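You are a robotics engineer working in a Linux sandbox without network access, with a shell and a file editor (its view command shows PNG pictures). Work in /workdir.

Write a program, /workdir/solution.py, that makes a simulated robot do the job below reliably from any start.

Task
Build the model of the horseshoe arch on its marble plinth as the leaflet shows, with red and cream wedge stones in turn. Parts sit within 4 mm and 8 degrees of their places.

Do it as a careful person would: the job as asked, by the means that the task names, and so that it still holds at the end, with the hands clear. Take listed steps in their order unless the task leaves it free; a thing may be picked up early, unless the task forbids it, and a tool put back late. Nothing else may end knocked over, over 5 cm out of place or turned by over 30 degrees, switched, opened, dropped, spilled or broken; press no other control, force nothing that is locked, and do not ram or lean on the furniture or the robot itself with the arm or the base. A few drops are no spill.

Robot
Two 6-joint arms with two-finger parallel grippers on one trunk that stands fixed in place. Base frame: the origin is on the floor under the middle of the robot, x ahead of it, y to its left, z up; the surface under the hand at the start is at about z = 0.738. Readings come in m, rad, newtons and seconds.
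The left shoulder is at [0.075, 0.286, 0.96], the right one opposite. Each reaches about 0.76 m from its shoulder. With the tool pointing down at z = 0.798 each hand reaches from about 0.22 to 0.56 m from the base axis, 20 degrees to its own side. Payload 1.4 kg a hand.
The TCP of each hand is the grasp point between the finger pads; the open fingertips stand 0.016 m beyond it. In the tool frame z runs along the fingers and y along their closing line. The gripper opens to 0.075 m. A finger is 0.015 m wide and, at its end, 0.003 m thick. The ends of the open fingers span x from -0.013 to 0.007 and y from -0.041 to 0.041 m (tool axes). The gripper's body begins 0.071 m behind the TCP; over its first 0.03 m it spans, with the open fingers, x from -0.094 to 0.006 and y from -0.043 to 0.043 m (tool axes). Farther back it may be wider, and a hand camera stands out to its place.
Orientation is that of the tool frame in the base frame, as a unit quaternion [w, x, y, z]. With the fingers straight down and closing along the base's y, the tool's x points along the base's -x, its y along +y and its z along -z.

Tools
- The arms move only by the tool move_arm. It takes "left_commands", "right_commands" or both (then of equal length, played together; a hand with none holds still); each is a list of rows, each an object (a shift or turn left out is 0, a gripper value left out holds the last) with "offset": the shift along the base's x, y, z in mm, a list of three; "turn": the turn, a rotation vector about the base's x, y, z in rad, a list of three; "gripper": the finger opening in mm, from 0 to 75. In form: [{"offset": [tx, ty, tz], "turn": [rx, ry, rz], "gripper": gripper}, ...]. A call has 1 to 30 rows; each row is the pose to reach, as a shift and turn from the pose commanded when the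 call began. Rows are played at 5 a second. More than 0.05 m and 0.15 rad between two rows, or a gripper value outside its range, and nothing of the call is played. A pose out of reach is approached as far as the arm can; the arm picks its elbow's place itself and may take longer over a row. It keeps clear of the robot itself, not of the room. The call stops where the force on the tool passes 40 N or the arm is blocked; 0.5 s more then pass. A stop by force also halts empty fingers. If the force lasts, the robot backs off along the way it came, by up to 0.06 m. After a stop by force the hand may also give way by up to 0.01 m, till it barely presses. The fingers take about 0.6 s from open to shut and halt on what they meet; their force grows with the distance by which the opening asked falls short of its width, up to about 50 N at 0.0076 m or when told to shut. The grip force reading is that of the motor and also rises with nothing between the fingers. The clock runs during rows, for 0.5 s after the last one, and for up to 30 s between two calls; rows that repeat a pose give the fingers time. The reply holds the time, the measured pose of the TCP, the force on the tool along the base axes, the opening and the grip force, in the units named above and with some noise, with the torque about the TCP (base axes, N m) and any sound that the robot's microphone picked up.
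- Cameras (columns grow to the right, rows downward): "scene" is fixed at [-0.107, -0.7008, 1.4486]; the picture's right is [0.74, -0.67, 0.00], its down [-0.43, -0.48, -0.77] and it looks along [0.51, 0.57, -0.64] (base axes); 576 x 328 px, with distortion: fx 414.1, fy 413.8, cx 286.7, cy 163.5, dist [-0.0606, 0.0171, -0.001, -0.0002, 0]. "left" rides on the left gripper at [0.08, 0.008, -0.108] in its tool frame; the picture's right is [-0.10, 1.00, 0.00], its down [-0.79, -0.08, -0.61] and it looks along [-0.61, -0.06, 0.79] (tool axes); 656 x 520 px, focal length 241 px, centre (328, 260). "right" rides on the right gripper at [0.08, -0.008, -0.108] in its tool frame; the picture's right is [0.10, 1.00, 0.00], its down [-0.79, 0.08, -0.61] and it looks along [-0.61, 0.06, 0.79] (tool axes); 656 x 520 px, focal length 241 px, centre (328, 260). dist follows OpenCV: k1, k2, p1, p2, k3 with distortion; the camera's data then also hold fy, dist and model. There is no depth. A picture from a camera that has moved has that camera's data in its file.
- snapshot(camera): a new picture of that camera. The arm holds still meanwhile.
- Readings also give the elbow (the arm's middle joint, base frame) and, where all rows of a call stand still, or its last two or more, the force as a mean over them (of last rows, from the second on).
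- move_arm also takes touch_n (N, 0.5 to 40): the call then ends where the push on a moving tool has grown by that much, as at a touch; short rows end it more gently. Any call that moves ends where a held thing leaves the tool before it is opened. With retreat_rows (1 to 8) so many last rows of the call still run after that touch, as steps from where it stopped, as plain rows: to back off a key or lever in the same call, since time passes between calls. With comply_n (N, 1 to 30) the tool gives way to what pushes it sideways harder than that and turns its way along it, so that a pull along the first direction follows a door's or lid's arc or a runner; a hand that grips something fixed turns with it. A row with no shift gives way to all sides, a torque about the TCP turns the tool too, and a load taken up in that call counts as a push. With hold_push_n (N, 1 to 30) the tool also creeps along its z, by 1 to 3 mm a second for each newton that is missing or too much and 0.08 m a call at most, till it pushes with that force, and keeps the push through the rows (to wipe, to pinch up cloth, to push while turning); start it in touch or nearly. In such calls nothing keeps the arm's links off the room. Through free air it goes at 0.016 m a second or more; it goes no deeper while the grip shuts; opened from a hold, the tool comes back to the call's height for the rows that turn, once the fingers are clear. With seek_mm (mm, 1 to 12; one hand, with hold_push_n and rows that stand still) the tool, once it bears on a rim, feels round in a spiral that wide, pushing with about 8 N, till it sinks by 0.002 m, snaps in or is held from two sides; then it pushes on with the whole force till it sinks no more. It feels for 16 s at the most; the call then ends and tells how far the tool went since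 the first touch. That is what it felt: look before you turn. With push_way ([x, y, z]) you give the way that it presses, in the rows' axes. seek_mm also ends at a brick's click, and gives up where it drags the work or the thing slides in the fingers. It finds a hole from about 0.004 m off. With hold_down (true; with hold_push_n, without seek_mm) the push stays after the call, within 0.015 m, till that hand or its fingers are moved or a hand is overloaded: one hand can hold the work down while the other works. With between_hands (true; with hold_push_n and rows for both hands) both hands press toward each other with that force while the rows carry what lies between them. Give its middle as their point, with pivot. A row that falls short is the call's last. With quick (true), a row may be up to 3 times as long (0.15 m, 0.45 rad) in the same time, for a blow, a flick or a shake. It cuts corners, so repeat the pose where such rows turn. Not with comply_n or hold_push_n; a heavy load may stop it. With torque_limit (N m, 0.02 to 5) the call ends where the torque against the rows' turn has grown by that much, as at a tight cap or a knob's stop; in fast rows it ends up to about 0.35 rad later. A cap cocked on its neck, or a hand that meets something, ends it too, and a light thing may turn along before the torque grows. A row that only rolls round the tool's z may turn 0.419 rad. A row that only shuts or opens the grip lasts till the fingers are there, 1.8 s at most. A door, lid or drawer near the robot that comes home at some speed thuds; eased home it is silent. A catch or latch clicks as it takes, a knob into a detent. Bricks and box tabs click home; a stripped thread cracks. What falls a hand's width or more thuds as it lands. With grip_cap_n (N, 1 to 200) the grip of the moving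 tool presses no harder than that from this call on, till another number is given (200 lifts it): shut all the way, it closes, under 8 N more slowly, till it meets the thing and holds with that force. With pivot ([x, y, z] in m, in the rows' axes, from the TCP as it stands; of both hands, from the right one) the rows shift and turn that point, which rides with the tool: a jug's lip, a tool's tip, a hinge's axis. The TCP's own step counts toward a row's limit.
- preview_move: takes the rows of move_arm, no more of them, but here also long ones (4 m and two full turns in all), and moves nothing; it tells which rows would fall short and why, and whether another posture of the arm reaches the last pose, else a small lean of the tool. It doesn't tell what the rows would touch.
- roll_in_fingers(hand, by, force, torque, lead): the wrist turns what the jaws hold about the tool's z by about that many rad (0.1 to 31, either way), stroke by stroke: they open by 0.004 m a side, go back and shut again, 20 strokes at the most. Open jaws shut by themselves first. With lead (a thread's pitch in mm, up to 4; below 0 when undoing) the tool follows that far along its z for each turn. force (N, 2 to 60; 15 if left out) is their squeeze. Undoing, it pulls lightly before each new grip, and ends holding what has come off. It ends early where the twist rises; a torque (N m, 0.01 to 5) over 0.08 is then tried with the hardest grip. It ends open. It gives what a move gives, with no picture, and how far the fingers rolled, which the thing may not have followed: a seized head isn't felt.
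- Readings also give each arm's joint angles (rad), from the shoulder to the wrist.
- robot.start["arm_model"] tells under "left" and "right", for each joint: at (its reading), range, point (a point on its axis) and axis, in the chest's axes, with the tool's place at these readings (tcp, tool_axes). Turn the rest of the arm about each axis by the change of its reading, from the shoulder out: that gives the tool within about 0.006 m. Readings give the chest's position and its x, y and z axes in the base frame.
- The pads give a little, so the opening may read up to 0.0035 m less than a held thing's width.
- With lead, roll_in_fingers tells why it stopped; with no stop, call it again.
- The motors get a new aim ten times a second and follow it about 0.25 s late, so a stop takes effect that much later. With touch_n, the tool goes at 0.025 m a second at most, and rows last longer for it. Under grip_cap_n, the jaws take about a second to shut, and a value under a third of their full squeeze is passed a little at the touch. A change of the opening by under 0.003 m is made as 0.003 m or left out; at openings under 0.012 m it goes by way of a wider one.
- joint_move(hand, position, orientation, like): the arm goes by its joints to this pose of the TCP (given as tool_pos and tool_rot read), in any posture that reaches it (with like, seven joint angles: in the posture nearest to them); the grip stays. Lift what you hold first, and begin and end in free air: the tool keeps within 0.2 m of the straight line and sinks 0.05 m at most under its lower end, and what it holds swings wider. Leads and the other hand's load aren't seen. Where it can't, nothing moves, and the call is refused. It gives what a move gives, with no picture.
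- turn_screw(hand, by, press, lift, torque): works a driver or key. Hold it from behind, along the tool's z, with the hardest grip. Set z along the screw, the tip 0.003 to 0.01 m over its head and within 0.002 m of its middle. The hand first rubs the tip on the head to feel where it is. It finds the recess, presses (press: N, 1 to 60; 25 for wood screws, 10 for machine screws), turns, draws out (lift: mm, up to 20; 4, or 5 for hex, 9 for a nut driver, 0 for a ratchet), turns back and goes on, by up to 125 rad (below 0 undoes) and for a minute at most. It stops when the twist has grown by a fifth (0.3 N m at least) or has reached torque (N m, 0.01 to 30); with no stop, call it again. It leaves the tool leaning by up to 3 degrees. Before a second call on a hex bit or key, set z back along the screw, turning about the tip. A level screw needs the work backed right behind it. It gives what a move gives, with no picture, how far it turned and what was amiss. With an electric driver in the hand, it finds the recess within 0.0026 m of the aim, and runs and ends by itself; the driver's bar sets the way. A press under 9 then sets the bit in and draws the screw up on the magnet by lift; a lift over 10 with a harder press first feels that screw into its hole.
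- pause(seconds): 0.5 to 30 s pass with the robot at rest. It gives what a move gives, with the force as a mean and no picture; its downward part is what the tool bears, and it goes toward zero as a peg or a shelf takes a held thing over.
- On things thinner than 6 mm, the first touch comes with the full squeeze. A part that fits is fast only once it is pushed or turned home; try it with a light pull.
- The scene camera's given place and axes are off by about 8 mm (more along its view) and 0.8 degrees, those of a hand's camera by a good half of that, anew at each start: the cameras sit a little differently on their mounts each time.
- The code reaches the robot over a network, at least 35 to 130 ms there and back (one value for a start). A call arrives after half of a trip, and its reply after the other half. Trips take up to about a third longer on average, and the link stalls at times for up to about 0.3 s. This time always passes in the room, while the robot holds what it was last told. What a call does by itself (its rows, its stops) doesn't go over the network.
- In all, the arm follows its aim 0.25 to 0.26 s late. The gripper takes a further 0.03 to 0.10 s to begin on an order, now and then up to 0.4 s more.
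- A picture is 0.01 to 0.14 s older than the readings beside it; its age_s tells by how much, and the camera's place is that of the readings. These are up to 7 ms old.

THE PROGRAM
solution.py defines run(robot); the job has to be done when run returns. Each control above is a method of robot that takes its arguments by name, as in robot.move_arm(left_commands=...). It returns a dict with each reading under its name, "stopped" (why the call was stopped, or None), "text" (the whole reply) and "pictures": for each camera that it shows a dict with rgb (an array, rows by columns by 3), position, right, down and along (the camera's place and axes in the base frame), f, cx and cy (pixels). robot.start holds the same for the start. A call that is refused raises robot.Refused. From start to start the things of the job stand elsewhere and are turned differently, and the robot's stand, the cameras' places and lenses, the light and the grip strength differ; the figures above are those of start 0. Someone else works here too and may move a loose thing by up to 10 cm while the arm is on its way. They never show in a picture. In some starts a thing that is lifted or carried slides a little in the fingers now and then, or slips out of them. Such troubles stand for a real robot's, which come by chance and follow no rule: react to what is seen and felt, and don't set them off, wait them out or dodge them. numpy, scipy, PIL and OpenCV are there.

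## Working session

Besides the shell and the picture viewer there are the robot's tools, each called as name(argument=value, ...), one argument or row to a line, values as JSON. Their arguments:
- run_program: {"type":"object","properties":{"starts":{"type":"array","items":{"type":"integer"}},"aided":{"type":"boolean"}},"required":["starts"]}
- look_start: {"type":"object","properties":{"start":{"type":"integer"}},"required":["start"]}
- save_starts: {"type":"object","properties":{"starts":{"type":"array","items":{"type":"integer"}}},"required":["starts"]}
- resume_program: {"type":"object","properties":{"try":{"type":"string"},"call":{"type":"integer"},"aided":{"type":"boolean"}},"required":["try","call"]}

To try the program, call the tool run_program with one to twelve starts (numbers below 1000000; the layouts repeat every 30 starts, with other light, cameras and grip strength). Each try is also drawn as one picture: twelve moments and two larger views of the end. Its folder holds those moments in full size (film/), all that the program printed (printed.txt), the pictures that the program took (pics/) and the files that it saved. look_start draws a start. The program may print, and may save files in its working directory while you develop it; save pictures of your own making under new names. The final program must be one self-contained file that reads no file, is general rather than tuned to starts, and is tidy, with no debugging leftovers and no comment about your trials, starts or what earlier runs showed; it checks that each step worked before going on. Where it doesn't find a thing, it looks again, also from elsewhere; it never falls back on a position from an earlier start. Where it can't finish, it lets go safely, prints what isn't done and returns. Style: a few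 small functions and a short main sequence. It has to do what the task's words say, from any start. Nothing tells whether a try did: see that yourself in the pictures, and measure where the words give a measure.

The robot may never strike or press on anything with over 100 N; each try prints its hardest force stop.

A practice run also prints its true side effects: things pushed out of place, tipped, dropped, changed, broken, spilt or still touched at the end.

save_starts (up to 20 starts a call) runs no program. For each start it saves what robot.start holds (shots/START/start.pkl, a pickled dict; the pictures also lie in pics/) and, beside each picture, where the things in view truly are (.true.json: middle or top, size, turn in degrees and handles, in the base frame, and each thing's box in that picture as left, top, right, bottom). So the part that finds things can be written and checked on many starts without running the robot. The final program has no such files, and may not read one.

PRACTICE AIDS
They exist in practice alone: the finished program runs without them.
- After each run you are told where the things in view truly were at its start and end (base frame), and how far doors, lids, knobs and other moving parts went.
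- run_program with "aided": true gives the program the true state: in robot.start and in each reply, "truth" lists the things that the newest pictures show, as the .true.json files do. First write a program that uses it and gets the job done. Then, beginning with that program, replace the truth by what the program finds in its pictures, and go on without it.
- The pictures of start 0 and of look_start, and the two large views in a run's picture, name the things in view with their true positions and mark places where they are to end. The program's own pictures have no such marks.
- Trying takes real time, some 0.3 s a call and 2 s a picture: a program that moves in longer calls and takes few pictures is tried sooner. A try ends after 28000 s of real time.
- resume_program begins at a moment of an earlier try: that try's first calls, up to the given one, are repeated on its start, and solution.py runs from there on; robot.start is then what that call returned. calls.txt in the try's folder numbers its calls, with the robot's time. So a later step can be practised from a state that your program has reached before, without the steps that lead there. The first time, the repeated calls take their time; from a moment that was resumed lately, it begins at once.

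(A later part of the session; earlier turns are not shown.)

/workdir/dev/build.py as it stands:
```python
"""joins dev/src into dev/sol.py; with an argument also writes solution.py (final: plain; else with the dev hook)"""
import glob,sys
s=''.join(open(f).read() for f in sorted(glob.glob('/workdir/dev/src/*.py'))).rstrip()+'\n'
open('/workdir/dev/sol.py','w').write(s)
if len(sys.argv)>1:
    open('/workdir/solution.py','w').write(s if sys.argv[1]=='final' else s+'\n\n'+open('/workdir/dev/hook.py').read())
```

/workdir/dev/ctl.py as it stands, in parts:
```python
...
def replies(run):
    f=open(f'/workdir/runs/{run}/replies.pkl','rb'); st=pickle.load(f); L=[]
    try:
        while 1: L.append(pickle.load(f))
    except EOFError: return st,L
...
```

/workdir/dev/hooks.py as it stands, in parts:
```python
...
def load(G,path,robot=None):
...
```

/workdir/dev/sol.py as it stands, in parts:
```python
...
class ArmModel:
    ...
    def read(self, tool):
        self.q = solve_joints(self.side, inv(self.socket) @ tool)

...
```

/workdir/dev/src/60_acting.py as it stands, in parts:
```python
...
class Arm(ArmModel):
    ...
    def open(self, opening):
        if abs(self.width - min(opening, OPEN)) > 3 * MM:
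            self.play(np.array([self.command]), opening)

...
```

resume_program(
  try="024_start96",
  call=179,
  aided=true,
)

```text
start 96: the program crashed; ended at 396 s after 0 calls; force stops 0; side effects: none; picture: runs/027_start96/film.png
truly, at the start (base frame, m): marble plinth middle [0.479, -0.019, 0.815], turned -100.0 degrees; column foot middle [0.447, 0.36, 0.743], turned 95.0 degrees; column shaft middle [0.499, 0.237, 0.77], turned -129.0 degrees; column capital middle [0.599, 0.031, 0.747], turned 4.0 degrees; springer block middle [0.75, 0.371, 0.753], turned 1.0 degrees; column foot middle [0.51, -0.349, 0.743], turned -5.0 degrees; column shaft middle [0.679, -0.267, 0.77], turned 134.0 degrees; column capital middle [0.613, -0.176, 0.747], turned -88.0 degrees; springer block middle [0.469, -0.533, 0.753], turned 105.0 degrees; tympanum panel middle [0.543, 0.389, 0.779], turned -128.0 degrees; red wedge stone middle [0.37, 0.238, 0.747], turned -129.0 degrees; cream wedge stone middle [0.452, -0.204, 0.747], turned -98.0 degrees; red wedge stone middle [0.643, 0.166, 0.747], turned -89.0 degrees; cream wedge stone middle [0.33, -0.268, 0.747], turned -106.0 degrees; red wedge stone middle [0.35, -0.041, 0.747], turned -81.0 degrees; cream wedge stone middle [0.423, 0.175, 0.747], turned -93.0 degrees
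truly, at the end (base frame, m): marble plinth middle [0.479, -0.019, 0.815], turned -100.0 degrees; column foot middle [0.492, 0.051, 0.765], turned 66.0 degrees; column shaft middle [0.491, 0.052, 0.808], turned -143.0 degrees; column capital middle [0.599, 0.031, 0.747], turned 4.0 degrees; springer block middle [0.75, 0.371, 0.753], turned 1.0 degrees; column foot middle [0.467, -0.09, 0.765], turned 171.0 degrees; column shaft middle [0.655, -0.042, 0.747], turned 7.0 degrees; column capital middle [0.613, -0.176, 0.747], turned -88.0 degrees; springer block middle [0.469, -0.533, 0.753], turned 105.0 degrees; tympanum panel middle [0.543, 0.389, 0.779], turned -128.0 degrees; red wedge stone middle [0.37, 0.238, 0.747], turned -129.0 degrees; cream wedge stone middle [0.452, -0.204, 0.747], turned -98.0 degrees; red wedge stone middle [0.643, 0.166, 0.747], turned -89.0 degrees; cream wedge stone middle [0.33, -0.268, 0.747], turned -106.0 degrees; red wedge stone middle [0.35, -0.041, 0.747], turned -81.0 degrees; cream wedge stone middle [0.423, 0.175, 0.747], turned -93.0 degrees
Traceback (most recent call last):
  File "/workdir/dev/hooks.py", line 162, in run
    for i,s in enumerate(S.b.seats):
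                         ^^^^^^^^^
AttributeError: 'NoneType' object has no attribute 'seats'
```

```bash
cd /workdir; cat runs/025_start100/log.txt | tail -30; cat dev/cfg.json; cat dev/hooks.py
```

```text
   0   382    1  Traceback (most recent call last):
  File "/workdir/dev/hooks.py", line 159, in run
    try: real(S.robot)
         ~~~~^^^^^^^^^
  File "solution.py", line 2154, in run
    builder = Builder(robot)
  File "/workdir/dev/hooks.py", line 131, in init2
    cfg['state']='/workdir/runs/%s/state/%d.pkl'%tuple(min(cfg['states'],key=miss))
                                                       ~~~^^^^^^^^^^^^^^^^^^^^^^^^
  File "/workdir/dev/hooks.py", line 130, in miss
    if n==s[1]: return abs(r['time']-robot.start['time'])
                           ~^^^^^^^^
KeyError: 'time'

{"max_time":4500,"trace":["survey","look_at","inspect","pick","place","advance_to","push_home","set_aside","make_room","pull_rod","draw_plinth_near","fetch_shut_in","shove","raise_panel","free"],
"states":[["024_start90",150],["024_start92",476],["024_start94",358],["024_start96",179],["024_start97",270],["024_start100",165],["024_start102",467],["024_start103",620],["023_start62",664]],
"more":1,"span":500}
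"""dev only: logging, overlays, checkpoints"""
import os,time,pickle,traceback,json,io,types,sys
import numpy as np, cv2
from numpy.linalg import norm,inv
np.set_printoptions(precision=1,suppress=True,linewidth=200)

def named(G):
    d={k:v for k,v in G.items() if isinstance(v,type) and v.__module__==G['__name__'] or isinstance(v,(G['Kind'],G['Shape']))}
    for k,v in list(d.items()):
        if isinstance(v,G['Kind']): d[k+'.shape']=v.shape
    return d
def dump(G,obj,path,robot):
    ids={id(v):k for k,v in named(G).items()}; ids[id(robot)]='robot'
    ids.update({id(s):f'seat{i}' for i,s in enumerate(obj.seats)})
    class P(pickle.Pickler):
        def persistent_id(self,o): return ids.get(id(o))
    with open(path,'wb') as f: P(f).dump(obj)
def load(G,path,robot=None):
    d=named(G); d['robot']=robot
    d.update({f'seat{i}':s for i,s in enumerate(s for st in G['building_steps']() for s in st)})
    class U(pickle.Unpickler):
        def persistent_load(self,k): return d[k]
    b=U(open(path,'rb')).load()
    for f in b.world.things()+[x for a in b.arms for x in (a.base,a.camera,a.outline)]:
        if not hasattr(f,'hinge'): f.hinge=G['pose'](f.pivot); f.local=inv(f.hinge)@f.local
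    for a in b.arms:
        for k,v in dict(world=b.world,borne=[],unsure=0,failures=[]).items(): a.__dict__.setdefault(k,v)
    for p in b.world.parts: p.__dict__.setdefault('picks',0)
    for a in b.arms: a.__dict__.setdefault('stopped_at',None)
    for k,v in dict(unchecked=False).items(): b.__dict__.setdefault(k,v)
    return b
def short(kind): return kind.name.replace('column ','').split()[0]
def overlay(G,world,view,rgb,scale=2):
    im=cv2.resize(np.ascontiguousarray(rgb[...,::-1]),None,fx=scale,fy=scale,interpolation=cv2.INTER_CUBIC)
    shapes=[(t,t.kind.shape,inv(t.pose())) for t in world.things()]
    hand=[(s,inv(T)) for s,T in view.arm.blinds()]
    for t in world.things():
        px=view.outline(t.kind.shape,t.pose(),hand+[(s,b) for o,s,b in shapes if o is not t],300)[0]
        c=(0,255,0) if (t.match or 0)>G['GOOD_MATCH'] else (0,255,255) if (t.match or 0)>G['FAIR_MATCH'] else (255,0,255)
        for u,v in (px+.5)*scale-.5: cv2.circle(im,(int(round(u*4)),int(round(v*4))),2,c,-1,cv2.LINE_AA,2)
        if len(px): cv2.putText(im,f"{short(t.kind)[:3]}{int(100*(t.match or 0))}",tuple(int(x) for x in px[px[:,1].argmin()]*scale-(20,6)),0,.4,c)
    return im

class Proxy:
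    def __init__(self,robot):
        self.r=robot; self.start=robot.start; self.Refused=robot.Refused; self.n=0; self.pics=0; self.t=robot.start['time']; self.last=None; self.truth={}; self.dropper=None
        self.rec=open('replies.pkl','wb'); pickle.dump(robot.start,self.rec)
    def __getattr__(self,name):
        def call(**kw):
            self.n+=1
            fake=name=='move_arm' and self.dropper and self.dropper(kw)
            r=getattr(self.r,name)(**kw)
            if fake: r=dict(r,stopped='practice: it left the tool')
            self.last=r; self.t=r.get('time',self.t)
            if r.get('pictures'): self.pics+=1
            if r.get('truth'): self.truth=r['truth']
            pickle.dump((self.n,name,kw,{k:({c:{a:b for a,b in p.items() if a!='rgb'} for c,p in v.items()} if k=='pictures' else v) for k,v in r.items()}),self.rec); self.rec.flush()
            return r
        return call

def install(G):
    B=G['Builder']; real=G['run']; S=types.SimpleNamespace(robot=None,depth=0,t0=time.time(),b=None)
    cfg=json.load(open('/workdir/dev/cfg.json'))
    def log(*a):
        with open('log.txt','a') as f: print(f"{S.robot.n:4d} {S.robot.t:5.0f} {time.process_time():4.0f} "+' '*S.depth,*a,file=f)
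    G['log']=log
    def show(a):
        if isinstance(a,G['Station']): return f"St({short(a.kind)} {(a.pose[:3,3]*1e3).round()}{' wide' if a.wide else ''})"
        if isinstance(a,G['Thing']): return f"{short(a.kind)}{(a.middle()[:2]*1e3).round()}"
        if isinstance(a,G['Seat']): return f"seat{S.b.seats.index(a)}"
        if isinstance(a,G['ArmModel']): return a.hand
        if isinstance(a,np.ndarray) and a.size>16 or isinstance(a,list) and len(a)>6: return '.'
        if isinstance(a,np.ndarray): return str(((a[:3,3] if a.ndim==2 else a)*1e3).round())
        if isinstance(a,(list,tuple)): return '['+' '.join(map(show,a))+']'
        if isinstance(a,(float,np.floating)): return f'{a:.4g}'
        if isinstance(a,(int,str,bool,np.integer,np.bool_,type(None))): return str(a)
        return '.'
    def trace(owner,name,extra=None):
        f=owner[name] if isinstance(owner,dict) else getattr(owner,name,None)
        if f is None: return
        def g(*a,**k):
            log(name,*[show(x) for x in a if show(x)!='.'],extra(*a) if extra else ''); S.depth+=1
            try:
                r=f(*a,**k)
                if r is not None and show(r)!='.': log('->',show(r))
                return r
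            except G['Setback'] as e:
                if not getattr(e,'logged',0): log('!! SETBACK',e); e.logged=1
                raise
            finally: S.depth-=1
        if isinstance(owner,dict): owner[name]=g
        else: setattr(owner,name,g)
    def grasp(b,st,ch,*_):
        arm,g,w=st.hold(ch); T=st.pose@g
        return f"{arm.hand} tilt {np.degrees(np.arccos(-T[2,2])):.0f} grip {G['apply'](g,G['PINCH'])*1e3} w{w*1e3:.0f} cost {st.costs.min(2).ravel()[ch]:.1f} q {np.degrees(arm.joints_for(T)).round()}"
    for n in cfg.get('trace',[]): trace(B,n,grasp if n in('pick','place') else None)
    for n in ('plan_transfer','plan_stand','blockers'): trace(G,n)
    for n in ('forget','find_plinth'): trace(G['World'],n)
    look=B.look
    def look2(self,arm,*a,**k):
        v=look(self,arm,*a,**k); w=self.world; sh,tu=G['step_to'](arm.goal,arm.pose())
        near=sorted([t for t in w.parts if t.match is not None],key=lambda t:norm(t.middle()-arm.pose()[:3,3]))[:2]
        low=[t for t in w.things() if t.match is not None and t.match<G['FAIR_MATCH'] and t.share>.5]
        f=lambda t:f"{short(t.kind)[:3]} {t.match:.2f}/{t.share:.1f}"
        log(f"pic{S.robot.pics} {arm.hand[0]} off {sh*1e3} {(tu*1e3).round()} w{arm.width*1e3:.1f} n{len(w.parts)}",*[f(t) for t in ([w.plinth] if w.plinth and w.plinth.match else [])+near],'LOW' if low else '',*[show(t) for t in low],
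            f"load {w.belief.mean[arm.load.slot]*1e3}" if arm.load else '')
        if cfg.get('overlay',1):
            os.makedirs('ov',exist_ok=True); cv2.imwrite(f'ov/{S.robot.pics:03d}.jpg',overlay(G,w,v,S.robot.last['pictures'][arm.hand]['rgb']),[1,88])
        return v
    B.look=look2
    insp=B.inspect
    def insp2(self,parts,*a):
        insp(self,parts,*a)
        log('  arch',*[f"s{self.seats.index(p.seat)}{((p.relative()-p.seat.local)[:3,3]*1e3)}{np.degrees(p.kind.offset(p.relative(),p.seat.local)[1]):.0f}m{100*(p.match or 0):.0f}".replace(' ',',').replace(',,',',').replace('[,','[') for p in parts])
    B.inspect=insp2
    adv=B.advance
    def adv2(self):
        S.b=self; os.makedirs('state',exist_ok=True); dump(G,self,f'state/{S.robot.n}.pkl',S.robot); log('== advance')
        done=sum(p.seat is not None for p in self.world.parts)
        if done>=cfg.get('stop_after',99) or os.path.exists('/workdir/STOP') or os.path.exists('STOP') or S.robot.t>cfg.get('max_time',6000): raise KeyboardInterrupt
        return adv(self)
    B.advance=adv2
    init=B.__init__
    def init2(self,robot):
        if cfg.get('states') and robot.start['time']>0:
            def miss(s):
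                f=open(f'/workdir/runs/{s[0]}/replies.pkl','rb'); pickle.load(f)
                while True:
                    n,_,_,r=pickle.load(f)
                    if n==s[1]: return abs(r['time']-robot.start['time'])
            cfg['state']='/workdir/runs/%s/state/%d.pkl'%tuple(min(cfg['states'],key=miss))
        if cfg.get('state') and robot.start['time']>0:
            self.__dict__.update(load(G,cfg['state'],robot).__dict__); robot.n=int(os.path.basename(cfg['state'])[:-4])
            for a in self.arms: a.__dict__.setdefault('failures',[])
            self.__dict__.setdefault('pushes',0); self.__dict__.setdefault('next_stand',None)
            if cfg.get('more'): cfg['stop_after']=cfg['more']+sum(p.seat is not None for p in self.world.parts); cfg['max_time']=robot.start['time']+cfg.get('span',500)
            if cfg.get('patch'): exec(cfg['patch'],G,{'self':self})
        else: init(self,robot)
        S.b=self
    B.__init__=init2
    def run(robot):
        S.robot=Proxy(robot); cv2.setNumThreads(1)
        if cfg.get('drop'):
            rng=np.random.default_rng(int(abs(robot.start['left_tool_pos'][0])*1e6)+cfg.get('seed',0)); D=dict(part=None,rows=None,done=set())
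            def dropper(kw):
                arm=next((a for a in S.b.arms if a.load),None)
                if not arm: D['part']=None; return
                if arm.load is not D['part']:
                    k=short(arm.load.kind); D['part']=arm.load; D['rows']=int(rng.integers(3,35)) if rng.random()<cfg['drop'].get(k,0) and k not in D['done'] else None
                rows=kw.get(arm.hand+'_commands')
                if D['rows'] is None or not rows: return
                if len(rows)<=D['rows']: D['rows']-=len(rows); return
                i=D['rows']; D['rows']=None; rows=(rows+[rows[-1]]*2)[:i+2]
                kw[arm.hand+'_commands']=rows[:i]+[dict(r,gripper=arm.width*1e3+8) for r in rows[i:]]+[rows[-1]]*2
                if arm.load.kind not in G['STONES']: D['done'].add(short(arm.load.kind))
                log('DEV DROP'); return True
            S.robot.dropper=dropper
        said=[]; G['print']=lambda *a:(said.append(' '.join(map(str,a))),log('PRINT',*a))
        try: real(S.robot)
        except KeyboardInterrupt: said.append('stopped by dev')
        except Exception: log(traceback.format_exc()); said.append(traceback.format_exc()[-500:])
        for i,s in enumerate(S.b.seats):
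            p=S.b.part_in(s)
            if p: log('END seat',i,short(p.kind),(G['apply'](p.relative(),p.kind.shape.middle)-G['apply'](s.local,p.kind.shape.middle))*1e3,np.degrees(p.kind.offset(p.relative(),s.local)[1]).round(1))
        print(f"{len(said)-1} setbacks; calls {S.robot.n} pics {S.robot.pics} cpu {time.process_time():.0f} MB {__import__('resource').getrusage(0).ru_maxrss>>10} real {time.time()-S.t0:.0f};",said[-1] if said else '')
    return run
```

```bash
cd /workdir/dev; export OMP_NUM_THREADS=1; python - <<'E'
s=open('hooks.py').read()
s=s.replace("""pickle.load(f)
                while True:
                    n,_,_,r=pickle.load(f)
                    if n==s[1]: return abs(r['time']-robot.start['time'])""","""pickle.load(f); q={}
                while True:
                    n,_,_,r=pickle.load(f); q.update(r)
                    if n==s[1]: return abs(q['time']-robot.start['time'])*.001+sum(norm(np.subtract(q[k],robot.start[k])) for k in ('left_tool_pos','right_tool_pos'))""")
open('hooks.py','w').write(s)
import pickle,json
cfg=json.load(open('cfg.json'))
for s in cfg['states']:
    f=open(f'/workdir/runs/{s[0]}/replies.pkl','rb'); pickle.load(f)
    while True:
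        n,nm,_,r=pickle.load(f)
        if n==s[1]: print(s,nm,r.get('time'),list(r)[:5]); break
E
ls /workdir/runs | tail -5; cat src/60_acting.py
```

```text
['024_start90', 150] snapshot None ['stopped', 'text', 'taken', 'truth', 'pictures']
['024_start92', 476] move_arm 1018.2 ['stopped', 'text', 'time', 'left_tool_pos', 'left_tool_rot']
['024_start94', 358] move_arm 762.0 ['stopped', 'text', 'time', 'left_tool_pos', 'left_tool_rot']
['024_start96', 179] snapshot None ['stopped', 'text', 'taken', 'truth', 'pictures']
['024_start97', 270] move_arm 536.0 ['stopped', 'text', 'time', 'left_tool_pos', 'left_tool_rot']
['024_start100', 165] snapshot None ['stopped', 'text', 'taken', 'truth', 'pictures']
['024_start102', 467] move_arm 1005.9 ['stopped', 'text', 'time', 'left_tool_pos', 'left_tool_rot']
['024_start103', 620] snapshot None ['stopped', 'text', 'taken', 'truth', 'pictures']
['023_start62', 664] snapshot None ['stopped', 'text', 'taken', 'truth', 'pictures']
024_start98
024_start99
025_start100
026_start90
027_start96
# ---------------------------------------------------------------- moving an arm

GRIP_FORCE = 25
DITHER = np.array([10, 12, -13, 11, 10, 10]) * 1e-3  # joint swings that just overcome the friction
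SLIDES = (3, 0.3, 7, 4, 6, 4), (8, 0.5, 8, 40, 200, 40)  # how a part may sink, or also turn, between the pads


class Arm(ArmModel):
    """Moves an arm to true poses."""

    def __init__(self, robot, world, hand):
        super().__init__(world.belief, hand, robot.start)
        self.robot, self.world, self.other = robot, world, None
        self.command, self.goal = tool_pose(robot.start, hand), self.pose()
        self.stopped_at = None  # the joint angles at a stop, after which the command is in doubt
        self.load, self.parked = None, False
        self.borne = []  # the weights that the commands make up for
        self.failures = []  # tool poses at which a step did not work
        self.rest = self.socket @ pose(turn=self.side * Z) @ pose((0.25, 0, 0.07), -0.2 * Y) @ POINTING_DOWN

    def send(self, poses, opening=None, **options):
        """Commands poses as they are read; gives the pose reached and why the robot stopped."""
        grip = {} if opening is None else {"gripper": float(min(opening / MM, 75))}
        self.anchor()
        rows = [{"offset": (shift / MM).tolist(), "turn": turn.tolist(), **grip}
                for shift, turn in zip(*step_to(self.command, poses))]
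        try:
            reply = self.robot.move_arm(**{self.hand + "_commands": rows}, **options)
        except self.robot.Refused as refusal:
            return self.command, f"a move was refused: {refusal}"
        self.command, self.parked = poses[-1], False
        return tool_pose(reply, self.hand), self.note(reply)

    def note(self, reply):
        """Takes in the readings after a move; gives why it was cut short, if it was."""
        self.read(tool_pose(reply, self.hand))
        self.width = reply[self.hand + "_width"]
        stop = reply["stopped"] or "a pose was out of reach" * ("out of reach" in reply["text"])
        for arm in (self, self.other) if stop else ():
            arm.command, arm.stopped_at = tool_pose(reply, arm.hand), list(reply[arm.hand + "_joint angles"])
        return stop

    def anchor(self):
        """After a stop, names the pose from which the robot is to count its rows."""
        if self.stopped_at:
            turn = np.roll(Rotation.from_matrix(self.command[:3, :3]).as_quat(), 1)
            with suppress(self.robot.Refused):
                reply = self.robot.joint_move(hand=self.hand, position=self.command[:3, 3].tolist(),
                                              orientation=turn.tolist(), like=self.stopped_at)
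                self.stopped_at = None
                self.note(reply)

    def play(self, poses, opening=None, **options):
        """Like send, for any number of poses; raises a Setback if the arm is held up or loses its load."""
        for first in range(0, len(poses), 30):
            reached, stop = self.send(poses[first:first + 30], opening, **options)
            shift, turn = step_to(self.command, reached)
            if norm(shift) > 0.05:
                share = np.linspace(0.1, 1, 10)[:, None]
                stop = self.send(moved(self.command, share * shift, share * turn))[1] or "the arm fell short"
            if self.load and (self.width < 12 * MM or "left the tool" in stop):
                part, self.load, self.borne, self.goal = self.load, None, [], self.pose()
                self.open(part.kind.widths[0] + GAPE)
                self.world.lose([part], "slipped out of the fingers")
            if stop:
                self.goal = self.pose()
                raise Setback(stop)

    def posture(self, T):
        """The joint angles to command for true tool poses that lie close together."""
        q = self.joints_for(T)
        middle = q.reshape(-1, 6).mean(0)
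        return q - sag(self.side, middle) - joint_torques(self.side, middle, self.borne) / STIFFNESS

    def follow(self, postures, goal, opening=None):
        self.goal = goal
        limited = postures.clip(LOWEST * (1, 1, 0, 1, 1, 1), HIGHEST)
        self.play(self.socket @ link_poses(self.side, limited)[:, -1], opening)

    def glide(self, T, step=0.008, dither=0.45, settle=0.0):
        """Moves straight to T.  Dither on the way and fading dither at the end unstick the joints."""
        shift, turn = step_to(self.goal, T)
        count = int(max(norm(shift) / step, norm(turn) / 0.06)) + 1
        fading = np.linspace(settle, 0, int(12 * settle) + 1)
        share = np.r_[np.arange(1, count + 1) / count, np.ones(len(fading))][:, None]
        swing = np.r_[np.full(count, dither), fading] * (-1) ** np.arange(len(share))
        self.follow(self.posture(moved(self.goal, share * shift, share * turn)) + np.outer(swing, DITHER), T)

    def feel_to(self, T, step):
        """Glides to T in short legs; stops and gives False where something holds the tool back."""
        start, (shift, turn) = self.goal, step_to(self.goal, T)
        legs = int(norm(shift) / 0.016) + 1
        for leg in range(1, legs + 1):
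            self.glide(moved(start, shift * leg / legs, turn * leg / legs), step, settle=0.5 * (leg == legs))
            if norm(step_to(self.goal, self.pose())[0]) > 0.011:
                return False
        return True

    def draw(self, shift):
        """Moves by a level shift against a drag, then slackens; gives how far the tool has come."""
        start, goal = self.pose(), self.goal
        for _ in range(4):
            rest = shift - step_to(start, self.pose())[0] * (1, 1, 0)
            if rest @ unit(shift) > 3 * MM:
                self.glide(moved(self.goal, rest), 0.003)
        shift = step_to(start, self.pose())[0] * (1, 1, 0)
        self.glide(moved(goal, shift), 0.003)
        return shift

    def travel(self, T, room, opening=None):
        """Moves to T round whatever is in the way, and slowly where it comes near."""
        balls = finger_balls(self.width, opening or self.width)[::3]
        if self.load:
            points = self.load.kind.shape.skin
            points = apply(self.load.relative(), points[::len(points) // 60])
            balls = np.r_[balls, np.c_[points, np.zeros(len(points))]]
        way = route(self, room, solve_joints(self.side, inv(self.socket) @ self.command), self.posture(T), balls)
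        if way is None:
            raise Setback("there is no free way for the arm")
        fine = np.concatenate([np.linspace(a, b, 50) for a, b in zip(way, way[1:])])
        links = self.links(fine)
        strides = room.clearance(links[1:], balls, 0.05).clip(min=0.006) * 0.8
        shifts, turns = (norm(step, axis=1) for step in step_to(links[:-1, -1], links[1:, -1]))
        rows = np.r_[0, np.max([shifts / strides, turns / 0.13, np.abs(np.diff(fine, axis=0)).max(1) / 0.17], 0).cumsum()]
        count = int(rows[-1]) + 3
        speed = np.minimum(np.arange(1, count + 1), np.arange(count, 0, -1)).clip(max=3)
        times = speed.cumsum() / speed.sum() * rows[-1]
        self.follow(np.transpose([np.interp(times, rows, joint) for joint in fine.T]), T, opening)

    def open(self, opening):
        if abs(self.width - min(opening, OPEN)) > 3 * MM:
            self.play(np.array([self.command]), opening)

    def shut(self):
        self.play(np.array([self.command] * 3), 0, grip_cap_n=GRIP_FORCE)

    def release(self):
        """Gives the load's weight over to what it rests on, and opens."""
        self.borne = []
        self.glide(self.goal, dither=0)
        self.load = None
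        self.send(np.array([self.command]), self.width + GAPE)


# ---------------------------------------------------------------- looking, taking and leaving

class Hands:
    """What both arms can do, with the help of their cameras."""

    def __init__(self, robot):
        self.robot, self.world, self.steps = robot, World(), building_steps()
        self.arms = [Arm(robot, self.world, hand) for hand in SIDES]
        self.arms[0].other, self.arms[1].other = self.arms[::-1]
        self.seats = [seat for step in self.steps for seat in step]
        self.looks = []
        self.unchecked = False  # whether a hand has been at the arch since it was last inspected

    def travel(self, arm, T, opening=None):
        if T is not arm.rest:
            self.park(arm.other)
        arm.travel(T, Room(surface(self.world.standing()), arm_surface(arm.other)), opening)

    def park(self, arm):
        if not arm.parked:
            self.travel(arm, arm.rest)
            arm.parked = True

    def look(self, arm):
        view = self.world.observe(arm, self.robot.snapshot(camera=arm.hand)["pictures"][arm.hand])
        if arm.load:
            self.world.belief.loosen(arm.load.slot, (0.15, 0.03, 0.15, 1, 1 if arm.load.kind.round else 4, 1))
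            self.world.realign(view, arm.load, *SLIDES)
        return view

    def look_at(self, point, arms=None, ideal=None):
        used = [eye for target, eye in self.looks if norm(target - point) < 0.08]
        arm, T = viewpoint(self.world, arms or self.arms, point, used, ideal)
        self.looks.append((point, (T @ arm.mount)[:3, 3] if arm else point))
        if arm:
            self.travel(arm, T)
            return self.look(arm)

    def look_for_plinth(self):
        for _ in range(4):
            if self.look_at(self.world.plinth.pose()[:3, 3]) and self.world.plinth.shows():
                break

    def part_in(self, seat):
        return next((part for part in self.world.parts if part.seat is seat), None)

    def arch(self):
        """The seated parts that can still be knocked out of place."""
        seats = self.seats[8:] if self.part_in(self.seats[8]) else self.steps[3]
        return [part for part in map(self.part_in, seats) if part]

    def guides(self, seat):
        """The parts that a part has to be fitted into on its way to the seat."""
        return list(map(self.part_in, {TYMPANUM: self.steps[3], RED: self.steps[4], CREAM: self.steps[4]}.get(seat.kind, [])))

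    def target_of(self, seat, shift=0 * Z):
        """A seat's pose in the plinth's frame: the panel enters where the springers are, the stones follow the panel."""
        guides = [part.relative() for part in self.guides(seat)]
        if seat.kind is TYMPANUM and shift[2] > 0.01:
            right, left = (apply(T, -0.02 * X)[1] for T in guides)
            return moved(seat.local, (right + left) / 2 * Y, (right - left) / 0.104 * Z)
        return guides[0] @ inv(self.seats[8].local) @ seat.local if seat.kind in STONES else seat.local

    def measure(self, view, part, seat):
        """Takes a part to be on the seat, and fits it from there; gives whether it shows."""
        home = self.target_of(seat)
        part.attach(self.world.plinth, home, seat.doubts[0], home)
        part.seat = seat
        if view:
            self.world.realign(view, part, *seat.doubts[1:])
        return bool(view) and part.shows() and (part.kind is not RED or has_colour(view, view.redness, RED, part.pose()))

    def inspect(self, parts, arms=None):
        """Measures seated parts from the front.  It takes two views to call one out of place, three to call it lost."""
        doubted, astray, absent = list(parts), [part for part in parts if part.astray], []
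        for attempt in range(4):
            view = doubted and self.look_at(np.mean([part.middle() for part in doubted], 0), None if attempt else arms,
                                            apply(self.world.plinth.pose(), (0, -0.25, 0.27)))
            if view and not attempt and not self.world.model_shows():
                self.look_for_plinth()
                continue
            for part in doubted[:] if view else ():
                if not self.measure(view, part, part.seat):
                    absent += [part] * (part.share > 0.3)
                elif part.in_place() or part in astray:
                    doubted.remove(part)
                    part.astray = not part.in_place()
                else:
                    astray.append(part)
        self.unchecked = False
        gone = [part for part in doubted if absent.count(part) > 2 and not any(
            other.seat.rests_on(part.seat) for other in parts if other not in doubted)]
        if gone:
            self.world.lose(gone, "is not on its seat")

    def steer(self, arm, target, tolerance):
        """Brings the tool to target(), which every picture tells better."""
        for grace in (0, 1, 2, 2):
            if leeway(arm.joints_for(target())) < -0.03:
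                break
            arm.glide(target(), 0.006, settle=1)
            self.look(arm)
            shift, turn = step_to(arm.pose(), target())
            if np.hypot(norm(shift * (1, 1, 0.6)), 0.04 * norm(turn)) < tolerance + grace * MM:
                return
        raise Setback("the hand does not get to its place")

    def pick(self, station, choice):
        arm, grasp, width = station.hold(choice)
        part, planned = station.owner, station.owner.pose()
        square, opening = inv(planned) @ station.pose, OPEN if station.wide else width + GAPE

        def target(shift=0 * Z):
            if part not in self.world.parts or not part.kind.near(planned, part.pose(), 0.006, 0.12):
                raise Setback(f"the {part.kind.name} is not where it was")
            upright = part.kind.round and abs(planned[2, 2]) > 0.9
            return moved((moved(planned, (part.pose() - planned)[:3, 3]) if upright else part.pose()) @ square @ grasp, shift)

        self.travel(arm, target(station.shifts[0]), opening)
        view = self.look(arm)
        if part.seat:
            self.unchecked, part.astray = True, part.astray and not part.amiss()
            if part.amiss():
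                raise Setback(f"the {part.kind.name} does not show where it was")
        elif part in self.world.parts and not part.shows():
            self.world.realign(view, part, 10 * ON_TABLE)
            if part.amiss():
                self.world.lose([part], "does not show where it was")
        way_out = [target(shift) for shift in station.shifts[-2::-1]]
< truncated lines 288-377 >
                return True
            if not free or short @ way > 5 * MM and beyond:
                break
        return False

    def carry(self, parts, seats):
        """Does the next pick or place that brings one of the parts to a seat, or else aside."""
        stations, choices = plan_transfer(self.world, self.arms, parts, seats)
        if stations:
            part = stations[0].owner
            held = part.parent in self.arms
            if part.picks > 3:  # the plans for this part go round in circles
                stations[1].blame(choices[0])
            try:
                (self.place if held else self.pick)(stations[held], choices[0])
            except Setback:
                stations[held].blame(choices[0])
                raise
        return bool(stations)

    def set_aside(self, part, depth=3):
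        """Moves a part to a free spot, and before it whatever keeps the hand from it."""
        if part.parent in self.arms or self.carry([part], []):
            return self.carry([part], [])
        return depth and not part.seat and self.make_room(part, depth - 1)

    def make_room(self, part, depth=3):
        others = blockers(self.world, self.arms, part)
        arm = min(self.arms, key=lambda arm: norm(arm.socket[:3, 3] - part.middle()))
        lane = part.middle() + np.outer(np.linspace(0, 0.25, 50), unit(arm.socket[:3, 3] - part.middle()))
        self.world.reserved += [lane + 0.03 * Y, lane - 0.03 * Y] * bool(others)
        return any(self.set_aside(other, depth) for other in others)

    def shove(self, part):
        """Shoves a part that cannot be taken where it lies over the table."""
        station, shift = plan_shove(self.world, self.arms, part)
        if station:
            choice = station.costs.min(2).argmin()
            arm, grasp, _ = station.hold(choice)
            station.blame(choice)  # should it be needed again, another way is tried
            beside = moved(station.pose @ grasp, -part.middle())
            self.travel(arm, moved(beside, part.middle() + HOVER * Z), 1 * MM)
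            self.look(arm)
            try:
                self.steer(arm, lambda: moved(beside, part.middle()), 2 * MM)
                arm.glide(moved(arm.goal, shift), 0.004)
                arm.glide(moved(arm.goal, -0.008 * unit(shift)))
            finally:
                arm.glide(moved(arm.goal, HOVER * Z))
            part.attach(None, moved(part.pose(), shift), 0)
            self.world.lose([part], "had to be shoved")

    def raise_panel(self, panel):
        """Stands the panel up again after it has fallen onto its face."""
        arm, tools = plan_raising(self.world, self.arms, panel)
        if arm:
            self.travel(arm, moved(panel.pose() @ tools[0], HOVER * Z), 0.02)
            self.steer(arm, lambda: panel.pose() @ tools[0], 2 * MM)
            try:
                self.steer(arm, lambda: panel.pose() @ tools[1], 1 * MM)
                arm.shut()
                for tool in tools[2:]:
                    arm.glide(panel.pose() @ tool, 0.004)
            finally:
                arm.open(0.02)
                arm.glide(arm.goal @ pose(-0.03 * Z))
            self.world.lose([panel], "had to be raised")

    def free(self, part):
        """Does what it can for a part for which there is no way to its seat."""
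        if self.make_room(part):
            return True
        if not part.seat and np.isinf(cost_to_take(self.arms, part, surface(self.world.standing(part)))):
            return (self.raise_panel if part.kind is TYMPANUM and part.pose()[2, 2] < 0.5 else self.shove)(part)
        return part.picks < 8 and self.set_aside(part)

    def push_home(self, part):
        """Pushes a low stone that stands out back against the panel, with shut fingers."""
        part.pushes += 1
        home = self.world.plinth.pose() @ self.target_of(part.seat)
        out = home[:3, 2] * (1, 1, 0)
        others = Room(surface(self.world.standing(part)))
        station = Station(OUTER_FACE, home, self.arms, others, (0.025 * out, 0 * out)).check()
        if np.isinf(station.costs.min()):
            return False
        choice = station.costs.min(2).argmin()
        arm, grasp, _ = station.hold(choice)
        station.blame(choice)  # should it be needed again, another way is tried

        def target(gap):
            return moved(self.world.plinth.pose() @ self.target_of(part.seat) @ grasp, gap * out)

        self.travel(arm, moved(target(0.03), 0.01 * Z), 1 * MM)
        self.look(arm)
        self.steer(arm, lambda: target(0.015), 1.5 * MM)
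        self.unchecked, part.astray = True, False
        try:
            arm.glide(target(-2 * MM * part.pushes), 1 * MM, settle=0.5)
        finally:
            arm.glide(target(0.03))
        self.inspect(self.arch(), [arm])
        return True

    def pull_rod(self, x, shift):
        """Takes the rod at x low down and draws it by the shift, and the plinth with it."""
        world = self.world

        def rod():
            return world.plinth.pose() @ pose(x * X)

        station = Station(ROD, rod(), self.arms, Room(surface(world.standing())), (0.1 * Z, 0 * Z)).check()
        station.costs += Station(ROD, moved(rod(), shift), self.arms, Room(surface(world.loose() + [world.leaflet])),
                                 (0.1 * Z, 0 * Z)).check().costs
        if np.isinf(station.costs.min()):
            return False
        arm, grasp, width = station.hold(station.costs.min(2).argmin())
        self.travel(arm, moved(rod() @ grasp, (ROD_TOP * MM + 0.03 - grasp[2, 3]) * Z), width + GAPE)
        above = arm.goal
        self.look(arm)
        try:
            self.steer(arm, lambda: rod() @ grasp, 1.5 * MM)
            arm.shut()
            shift = arm.draw(shift)
        finally:
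            arm.open(width + GAPE)
            arm.glide(moved(arm.goal, (above - arm.goal)[2, 3] * Z))
        axis = unit(rod()[:3, 3] + shift - apply(world.plinth.pose(), -x * X)) * np.sign(x)
        world.plinth.attach(None, pose(rod()[:3, 3] + shift - x * axis, np.arctan2(axis[1], axis[0]) * Z), 4 * ON_TABLE)
        self.look(arm)
        return True


# ---------------------------------------------------------------- the job

SIGHTS = [(x, y, 0.025) for x, y in ((-0.13, -0.38), (-0.13, 0.38), (0.15, -0.4), (0.15, 0.4), (-0.19, 0), (0.12, 0),
                                     (0, -0.62), (0, 0.62))] + [(0, 0, 0.2)]  # as shifts from the plinth


class Builder(Hands):
    def __init__(self, robot):
        super().__init__(robot)
        self.stand = None  # the plinth's pose when its reach was last checked
        self.next_stand = None

    def survey(self):
        """Finds the plinth and the leaflet, and learns both arms' errors from them."""
        world = self.world
        for arm in self.arms:
            arm.open(OPEN)
        for y in (0.01, -0.01, -0.35, 0.35, -0.15, 0.15, -0.55, 0.55) * 2:
            if not world.plinth:
                self.look_at(np.array([0.5, y, TABLE]), [self.arms[y < 0]])
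        if not world.plinth:
            raise Setback("the plinth was not found")
        for arm in sorted(self.arms, key=lambda arm: arm.parked):
            for i, (x, y) in enumerate([(0, 0), (0, 0), (0, 0), (0.2, 0), (0.2, -0.15), (0.2, 0.15)] * 2):
                if i < 3 or arm.rough() or not world.leaflet:
                    self.look_at(world.plinth.middle() + (x, y, 0), [arm])
        if not world.leaflet:
            raise Setback("the leaflet, which the arms have to avoid, was not found")

    def find_seated(self, view):
        """Notes lost parts that have come to lie on an open seat, rightly or not."""
        world = self.world
        for seat in self.open_seats() if world.upset else ():
            there = [part for part in world.loose(seat.kind)
                     if seat.kind.near(part.pose(), world.plinth.pose() @ seat.local, 0.01, 0.3)]
            if not self.part_in(seat) and (there or seat.kind in world.missing()):
                part = there[0] if there else Thing(world.belief, seat.kind, seat.local, 0)
                if self.measure(view, part, seat) and part.share > 0.5 or there:
                    world.parts += [part] * (not there)
                    self.inspect([part])
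                else:
                    world.belief.release(part.slot)
                    if seat.kind in STONES and part.share > 0.5:
                        world.find_in_groove(view, seat)

    def search(self):
        """Looks round until every part is accounted for, or the table and the model have been seen twice."""
        world, tried = self.world, []
        sights = list(world.plinth.pose()[:3, 3] + SIGHTS) * 2
        while world.missing() and sights:
            unsure = [part for part in world.loose() if not part.confirmed()
                      and part.kind in world.missing() and tried.count(part) < 2]
            if unsure:
                hand = min(self.arms, key=lambda arm: arm.parked).pose()[:3, 3]
                tried.append(min(unsure, key=lambda part: norm(part.middle() - hand)))
            self.find_seated(self.look_at(tried[-1].middle() if unsure else (world.lost_at or sights).pop(0)))
            world.upset |= len(sights) <= len(SIGHTS)
            self.unchecked = True  # a falling part may have hit the arch
        for part in world.loose():
            if not part.confirmed():
                world.forget(part)
        world.lost_at.clear()
        world.expected = {kind: min(count, sum(part.kind is kind for part in world.parts))
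                          for kind, count in STOCK.items()}
        world.ground = world.ground or [*apply(world.plinth.pose(), PLINTH.shape.pieces[0])[:, :2],
                                        *(part.middle()[:2] for part in world.parts)]

    def draw_plinth_near(self):
        """If a seat is out of reach, shifts the plinth, by less than 5 cm and 30 degrees."""
        world = self.world
        if self.next_stand is None:
            self.next_stand = plan_stand(world, self.arms, free_grasps(self.steps))
        if self.next_stand is not None:
            world.reserved = [sweep(world.plinth.pose(), self.next_stand)]
            for part in in_the_way(world, world.reserved[0]):
                self.set_aside(part)
            for _ in range(6):
                shifts = {x: apply(self.next_stand - world.plinth.pose(), x * X) for x in (ROD_X * MM, -ROD_X * MM)}
                x = max(shifts, key=lambda x: norm(shifts[x]))
                if norm(shifts[x]) < 0.007 or not self.pull_rod(x, shifts[x] * min(1, 0.035 / norm(shifts[x]))):
                    break
        world.reserved, self.next_stand = [], None

    def fetch_shut_in(self):
        """Brings out the parts that the growing model would keep the hands from."""
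        world = self.world
        for part in world.loose():
            last = max(i for i, seat in enumerate(self.seats) if seat.kind is part.kind)
            model = [apply(world.plinth.pose() @ seat.local, seat.kind.shape.skin) for seat in self.seats[:last]]
            bare = surface([world.plinth, world.leaflet])
            if part in world.parts and (cost_to_take(self.arms, part, np.concatenate([bare, *model]))
                                        > cost_to_take(self.arms, part, bare) + 2):
                self.set_aside(part)

    def prepare(self):
        """Makes sure that all parts are known and, each time the plinth stands anew, within reach."""
        world = self.world
        if not world.leaflet:
            self.survey()
        self.search()
        if self.stand is None or not PLINTH.near(self.stand, world.plinth.pose(), 0.01, 0.1):
            self.draw_plinth_near()
            self.fetch_shut_in()
            self.stand = world.plinth.pose()

    def sits(self, seat):
        part = self.part_in(seat)
        return bool(part) and not part.astray

    def open_seats(self):
        """The seats that the first unfinished step still has to fill."""
        return next(filter(None, ([seat for seat in step if not self.sits(seat)] for step in self.steps)), [])

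    def mend(self, seats):
        """Pushes back a low stone, or takes off what was built on top of a seat that needs work."""
        if any(part and part.stands_out() and self.push_home(part) for part in map(self.part_in, seats)):
            return True
        step = next(i for i, step in enumerate(self.steps) if seats[0] in step)
        above = [part for later in self.steps[step + 1:] for part in map(self.part_in, later) if part]
        return bool(above) and self.set_aside(above[-1])

    def supply(self, kind):
        """The loose parts of a kind; one that has fallen onto the plinth goes first."""
        parts = self.world.loose(kind)
        if not parts:
            self.world.expected, self.world.upset = dict(STOCK), True
            raise Setback(f"a {kind.name} was not found")
        return [part for part in parts if apply(part.pose(), kind.shape.corners)[:, 2].min() > TABLE + 0.01] or parts

    def advance(self):
        """Does one more move toward the finished model; gives False when none is left to do."""
        self.looks.clear()
        held = [arm.load for arm in self.arms if arm.load]
        if not held:
            self.prepare()
            if self.unchecked:
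                self.inspect(self.arch())
            for arm in sorted(self.arms, key=lambda arm: arm.parked):
                if not self.open_seats():
                    self.inspect(self.arch(), [arm])
        seats = self.open_seats()
        if not held and (not seats or self.mend(seats)):
            return bool(seats)
        parts = held or [part for part in map(self.part_in, seats) if part][:1] or self.supply(seats[0].kind)
        seats = [seat for seat in seats if self.part_in(seat) in (None, *parts) and seat.kind is parts[0].kind]
        if seats and not (held and held[0].amiss()) and self.carry(parts, seats):
            return True
        return self.set_aside(held[0]) if held else any(self.free(part) for part in parts)

    def let_go(self):
        """Puts down what a hand still holds; gives False when there is no more to do."""
        return any(self.set_aside(arm.load) for arm in self.arms if arm.load)


def persist(move, patience):
    """Repeats a move until it has no more to do, or the same thing has gone wrong too often."""
    setbacks = []
    for _ in range(200):
        try:
            if not move():
                return
        except Setback as setback:
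            print("Setback:", setback)
            setbacks.append(str(setback))
            if setbacks.count(str(setback)) > patience or len(setbacks) > 5 * patience:
                return


def run(robot):
    builder = Builder(robot)
    persist(builder.advance, 8)
    persist(builder.let_go, 2)
    left = [seat.kind.name for seat in builder.seats if not builder.sits(seat)]
    print("Not in place: " + ", ".join(left) if left else "The arch is built.")
```

```bash
cd /workdir/dev; export OMP_NUM_THREADS=1; python build.py x; sed -n 286,380p src/60_acting.py; python -c "
import pickle
print(list(pickle.load(open('/workdir/runs/025_start100/replies.pkl','rb'))))"
```

```text
            arm.load, part.seat, part.astray, part.picks = part, None, False, part.picks + 1
            arm.borne = [(6, apply(part.relative(), part.kind.shape.middle), part.kind.weight)]
            way_out = [moved(arm.goal, shift) for shift in station.shifts[-2::-1]]
        finally:
            for T in way_out:
                arm.glide(T)
        self.look(arm)

    def place(self, station, choice):
        """Brings the held part to a seat or to a stop on the table, and lets go once it is there."""
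        arm, grasp, _ = station.hold(choice)
        part, seat, plinth = arm.load, station.owner, self.world.plinth
        part.local = part.local @ inv(grasp @ part.relative())  # the same pose, as the plan sees it

        def target(shift):
            goal = plinth.pose() @ self.target_of(seat, shift) if seat else station.pose
            if seat and not part.kind.near(plinth.pose() @ seat.local, station.pose, 0.008, 0.1):
                raise Setback("the plinth was moved")
            if seat and part.amiss() or not part.kind.near(part.relative(), inv(grasp), 0.005, 0.2):
                raise Setback(f"the {part.kind.name} slid in the fingers")
            return moved(goal, shift) @ inv(part.relative())

        self.travel(arm, target(station.shifts[0]))
        view = self.look(arm)
        if seat and not self.world.model_shows():
            self.look_for_plinth()
            raise Setback("the model does not show where it was")
        for guide in self.guides(seat) if seat else ():
            if not self.measure(view, guide, guide.seat):
                self.measure(None, guide, guide.seat)
            elif not guide.in_place():
                self.inspect([guide], [arm])
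                raise Setback(f"the {guide.kind.name} seems to have moved")
        way_out = [target(shift) for shift in station.shifts[-2::-1]]
        try:
            if seat:
                self.unchecked = True
                self.insert(arm, station, target)
            else:
                arm.glide(target(station.shifts[-1]), 0.005, settle=0.5)
            arm.release()
            part.attach(None, station.again.pose, 1.5 * ON_TABLE)
            part.judged_from = np.inf
            if seat:
                self.measure(None, part, seat)
        finally:
            for T in way_out:
                arm.glide(T)
        view = self.look(arm)
        if seat and not (part.kind.round and self.measure(view, part, seat) and part.in_place()):
            self.inspect([part] if part.kind.round else self.arch(), [arm])

    def insert(self, arm, station, target):
        """Takes the held part onto its rod or into its groove; where it does not enter, aims anew."""
        seat, (aim, home) = station.owner, station.shifts[1:]
        way, deep = unit(aim - home), norm(aim - home) > 0.02
        entered, slack = (aim - 0.013 * way, 3.5 * MM) if deep else (home, seat.slack)
        for attempt, aside in enumerate(np.outer((0, 0, 1, -1, 2, -2, 0), self.world.plinth.pose()[:3, 1] * MM)):
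            self.steer(arm, lambda: target(aim + aside), 1.3 * MM)
            wedged = 2.5 * MM * (attempt == 6 and seat.kind in STONES)  # a wedged stone settles once it is free
            if self.advance_to(arm, target, entered + aside, way, slack + wedged):
                if not deep or self.advance_to(arm, target, home, way, seat.slack):
                    return
                depth = step_to(arm.pose(), target(entered))[0] @ way
                if depth > 6 * MM and seat.kind is not TYMPANUM:  # cocked on its rod, it slides on once it is free
                    return arm.glide(target(entered - depth * way))
                break
        raise Setback(f"the {station.kind.name} did not go in")

    def advance_to(self, arm, target, shift, way, slack):
        """Moves in against the way, gently; gives whether the part got to the shift."""
        stride = 5 * MM if arm.load.kind is TYMPANUM else 1.5 * MM  # a lingering panel would turn the springers
        for beyond in (0, 1 * MM, 2 * MM):
            T = target(shift - beyond * way)
            free = arm.feel_to(T, max(stride, norm(step_to(arm.goal, T)[0]) / 30))
            self.look(arm)
            short = step_to(target(shift) @ pose(PINCH), arm.pose() @ pose(PINCH))[0]
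            if short @ way < slack and norm(short) < slack + 3 * MM:
                return True
            if not free or short @ way > 5 * MM and beyond:
                break
        return False

    def carry(self, parts, seats):
        """Does the next pick or place that brings one of the parts to a seat, or else aside."""
        stations, choices = plan_transfer(self.world, self.arms, parts, seats)
        if stations:
            part = stations[0].owner
            held = part.parent in self.arms
            if part.picks > 3:  # the plans for this part go round in circles
                stations[1].blame(choices[0])
            try:
                (self.place if held else self.pick)(stations[held], choices[0])
            except Setback:
                stations[held].blame(choices[0])
['stopped', 'text', 'time', 'left_tool_pos', 'left_tool_rot', 'left_force', 'left_moment', 'left_width', 'left_gripper_force', 'left_joint angles', 'left_elbow', 'right_tool_pos', 'right_tool_rot', 'right_force', 'right_moment', 'right_width', 'right_gripper_force', 'right_joint angles', 'right_elbow', 'chest position', 'chest axes', 'taken', 'truth', 'pictures', 'arm_model']
```

resume_program(
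  try="024_start100",
  call=165,
  aided=true,
)

```text
start 100: the program ran to its end; ended at 580 s after 90 calls; force stops 0; side effects: none; picture: runs/028_start100/film.png
truly, at the start (base frame, m): marble plinth middle [0.537, 0.043, 0.82], turned -98.0 degrees; column foot middle [0.754, 0.336, 0.748], turned 72.0 degrees; column shaft middle [0.616, -0.06, 0.775], turned 74.0 degrees; column capital middle [0.492, 0.419, 0.752], turned 36.0 degrees; springer block middle [0.461, 0.313, 0.758], turned 68.0 degrees; column foot middle [0.522, -0.237, 0.748], turned -102.0 degrees; column shaft middle [0.488, -0.368, 0.775], turned -4.0 degrees; column capital middle [0.343, -0.22, 0.752], turned 53.0 degrees; springer block middle [0.589, -0.323, 0.758], turned -116.0 degrees; tympanum panel middle [0.63, 0.392, 0.784], turned -109.0 degrees; red wedge stone middle [0.439, 0.156, 0.752], turned -86.0 degrees; cream wedge stone middle [0.451, -0.204, 0.752], turned -127.0 degrees; red wedge stone middle [0.575, 0.255, 0.752], turned -128.0 degrees; cream wedge stone middle [0.462, -0.307, 0.752], turned -117.0 degrees; red wedge stone middle [0.493, -0.131, 0.752], turned -90.0 degrees; cream wedge stone middle [0.441, 0.243, 0.752], turned -96.0 degrees
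truly, at the end (base frame, m): marble plinth middle [0.525, 0.056, 0.82], turned -87.0 degrees; column foot middle [0.522, 0.128, 0.77], turned 94.0 degrees; column shaft middle [0.616, -0.06, 0.775], turned 74.0 degrees; column capital middle [0.492, 0.419, 0.752], turned 36.0 degrees; springer block middle [0.461, 0.313, 0.758], turned 68.0 degrees; column foot middle [0.528, -0.017, 0.77], turned -95.0 degrees; column shaft middle [0.488, -0.368, 0.775], turned -4.0 degrees; column capital middle [0.343, -0.22, 0.752], turned 53.0 degrees; springer block middle [0.589, -0.323, 0.758], turned -116.0 degrees; tympanum panel middle [0.43, -0.067, 0.784], turned 89.0 degrees; red wedge stone middle [0.439, 0.156, 0.752], turned -86.0 degrees; cream wedge stone middle [0.451, -0.204, 0.752], turned -127.0 degrees; red wedge stone middle [0.575, 0.255, 0.752], turned -128.0 degrees; cream wedge stone middle [0.462, -0.307, 0.752], turned -117.0 degrees; red wedge stone middle [0.493, -0.131, 0.752], turned -90.0 degrees; cream wedge stone middle [0.441, 0.243, 0.752], turned -96.0 degrees
3 setbacks; calls 255 pics 33 cpu 31 MB 236 real 209; stopped by dev
```

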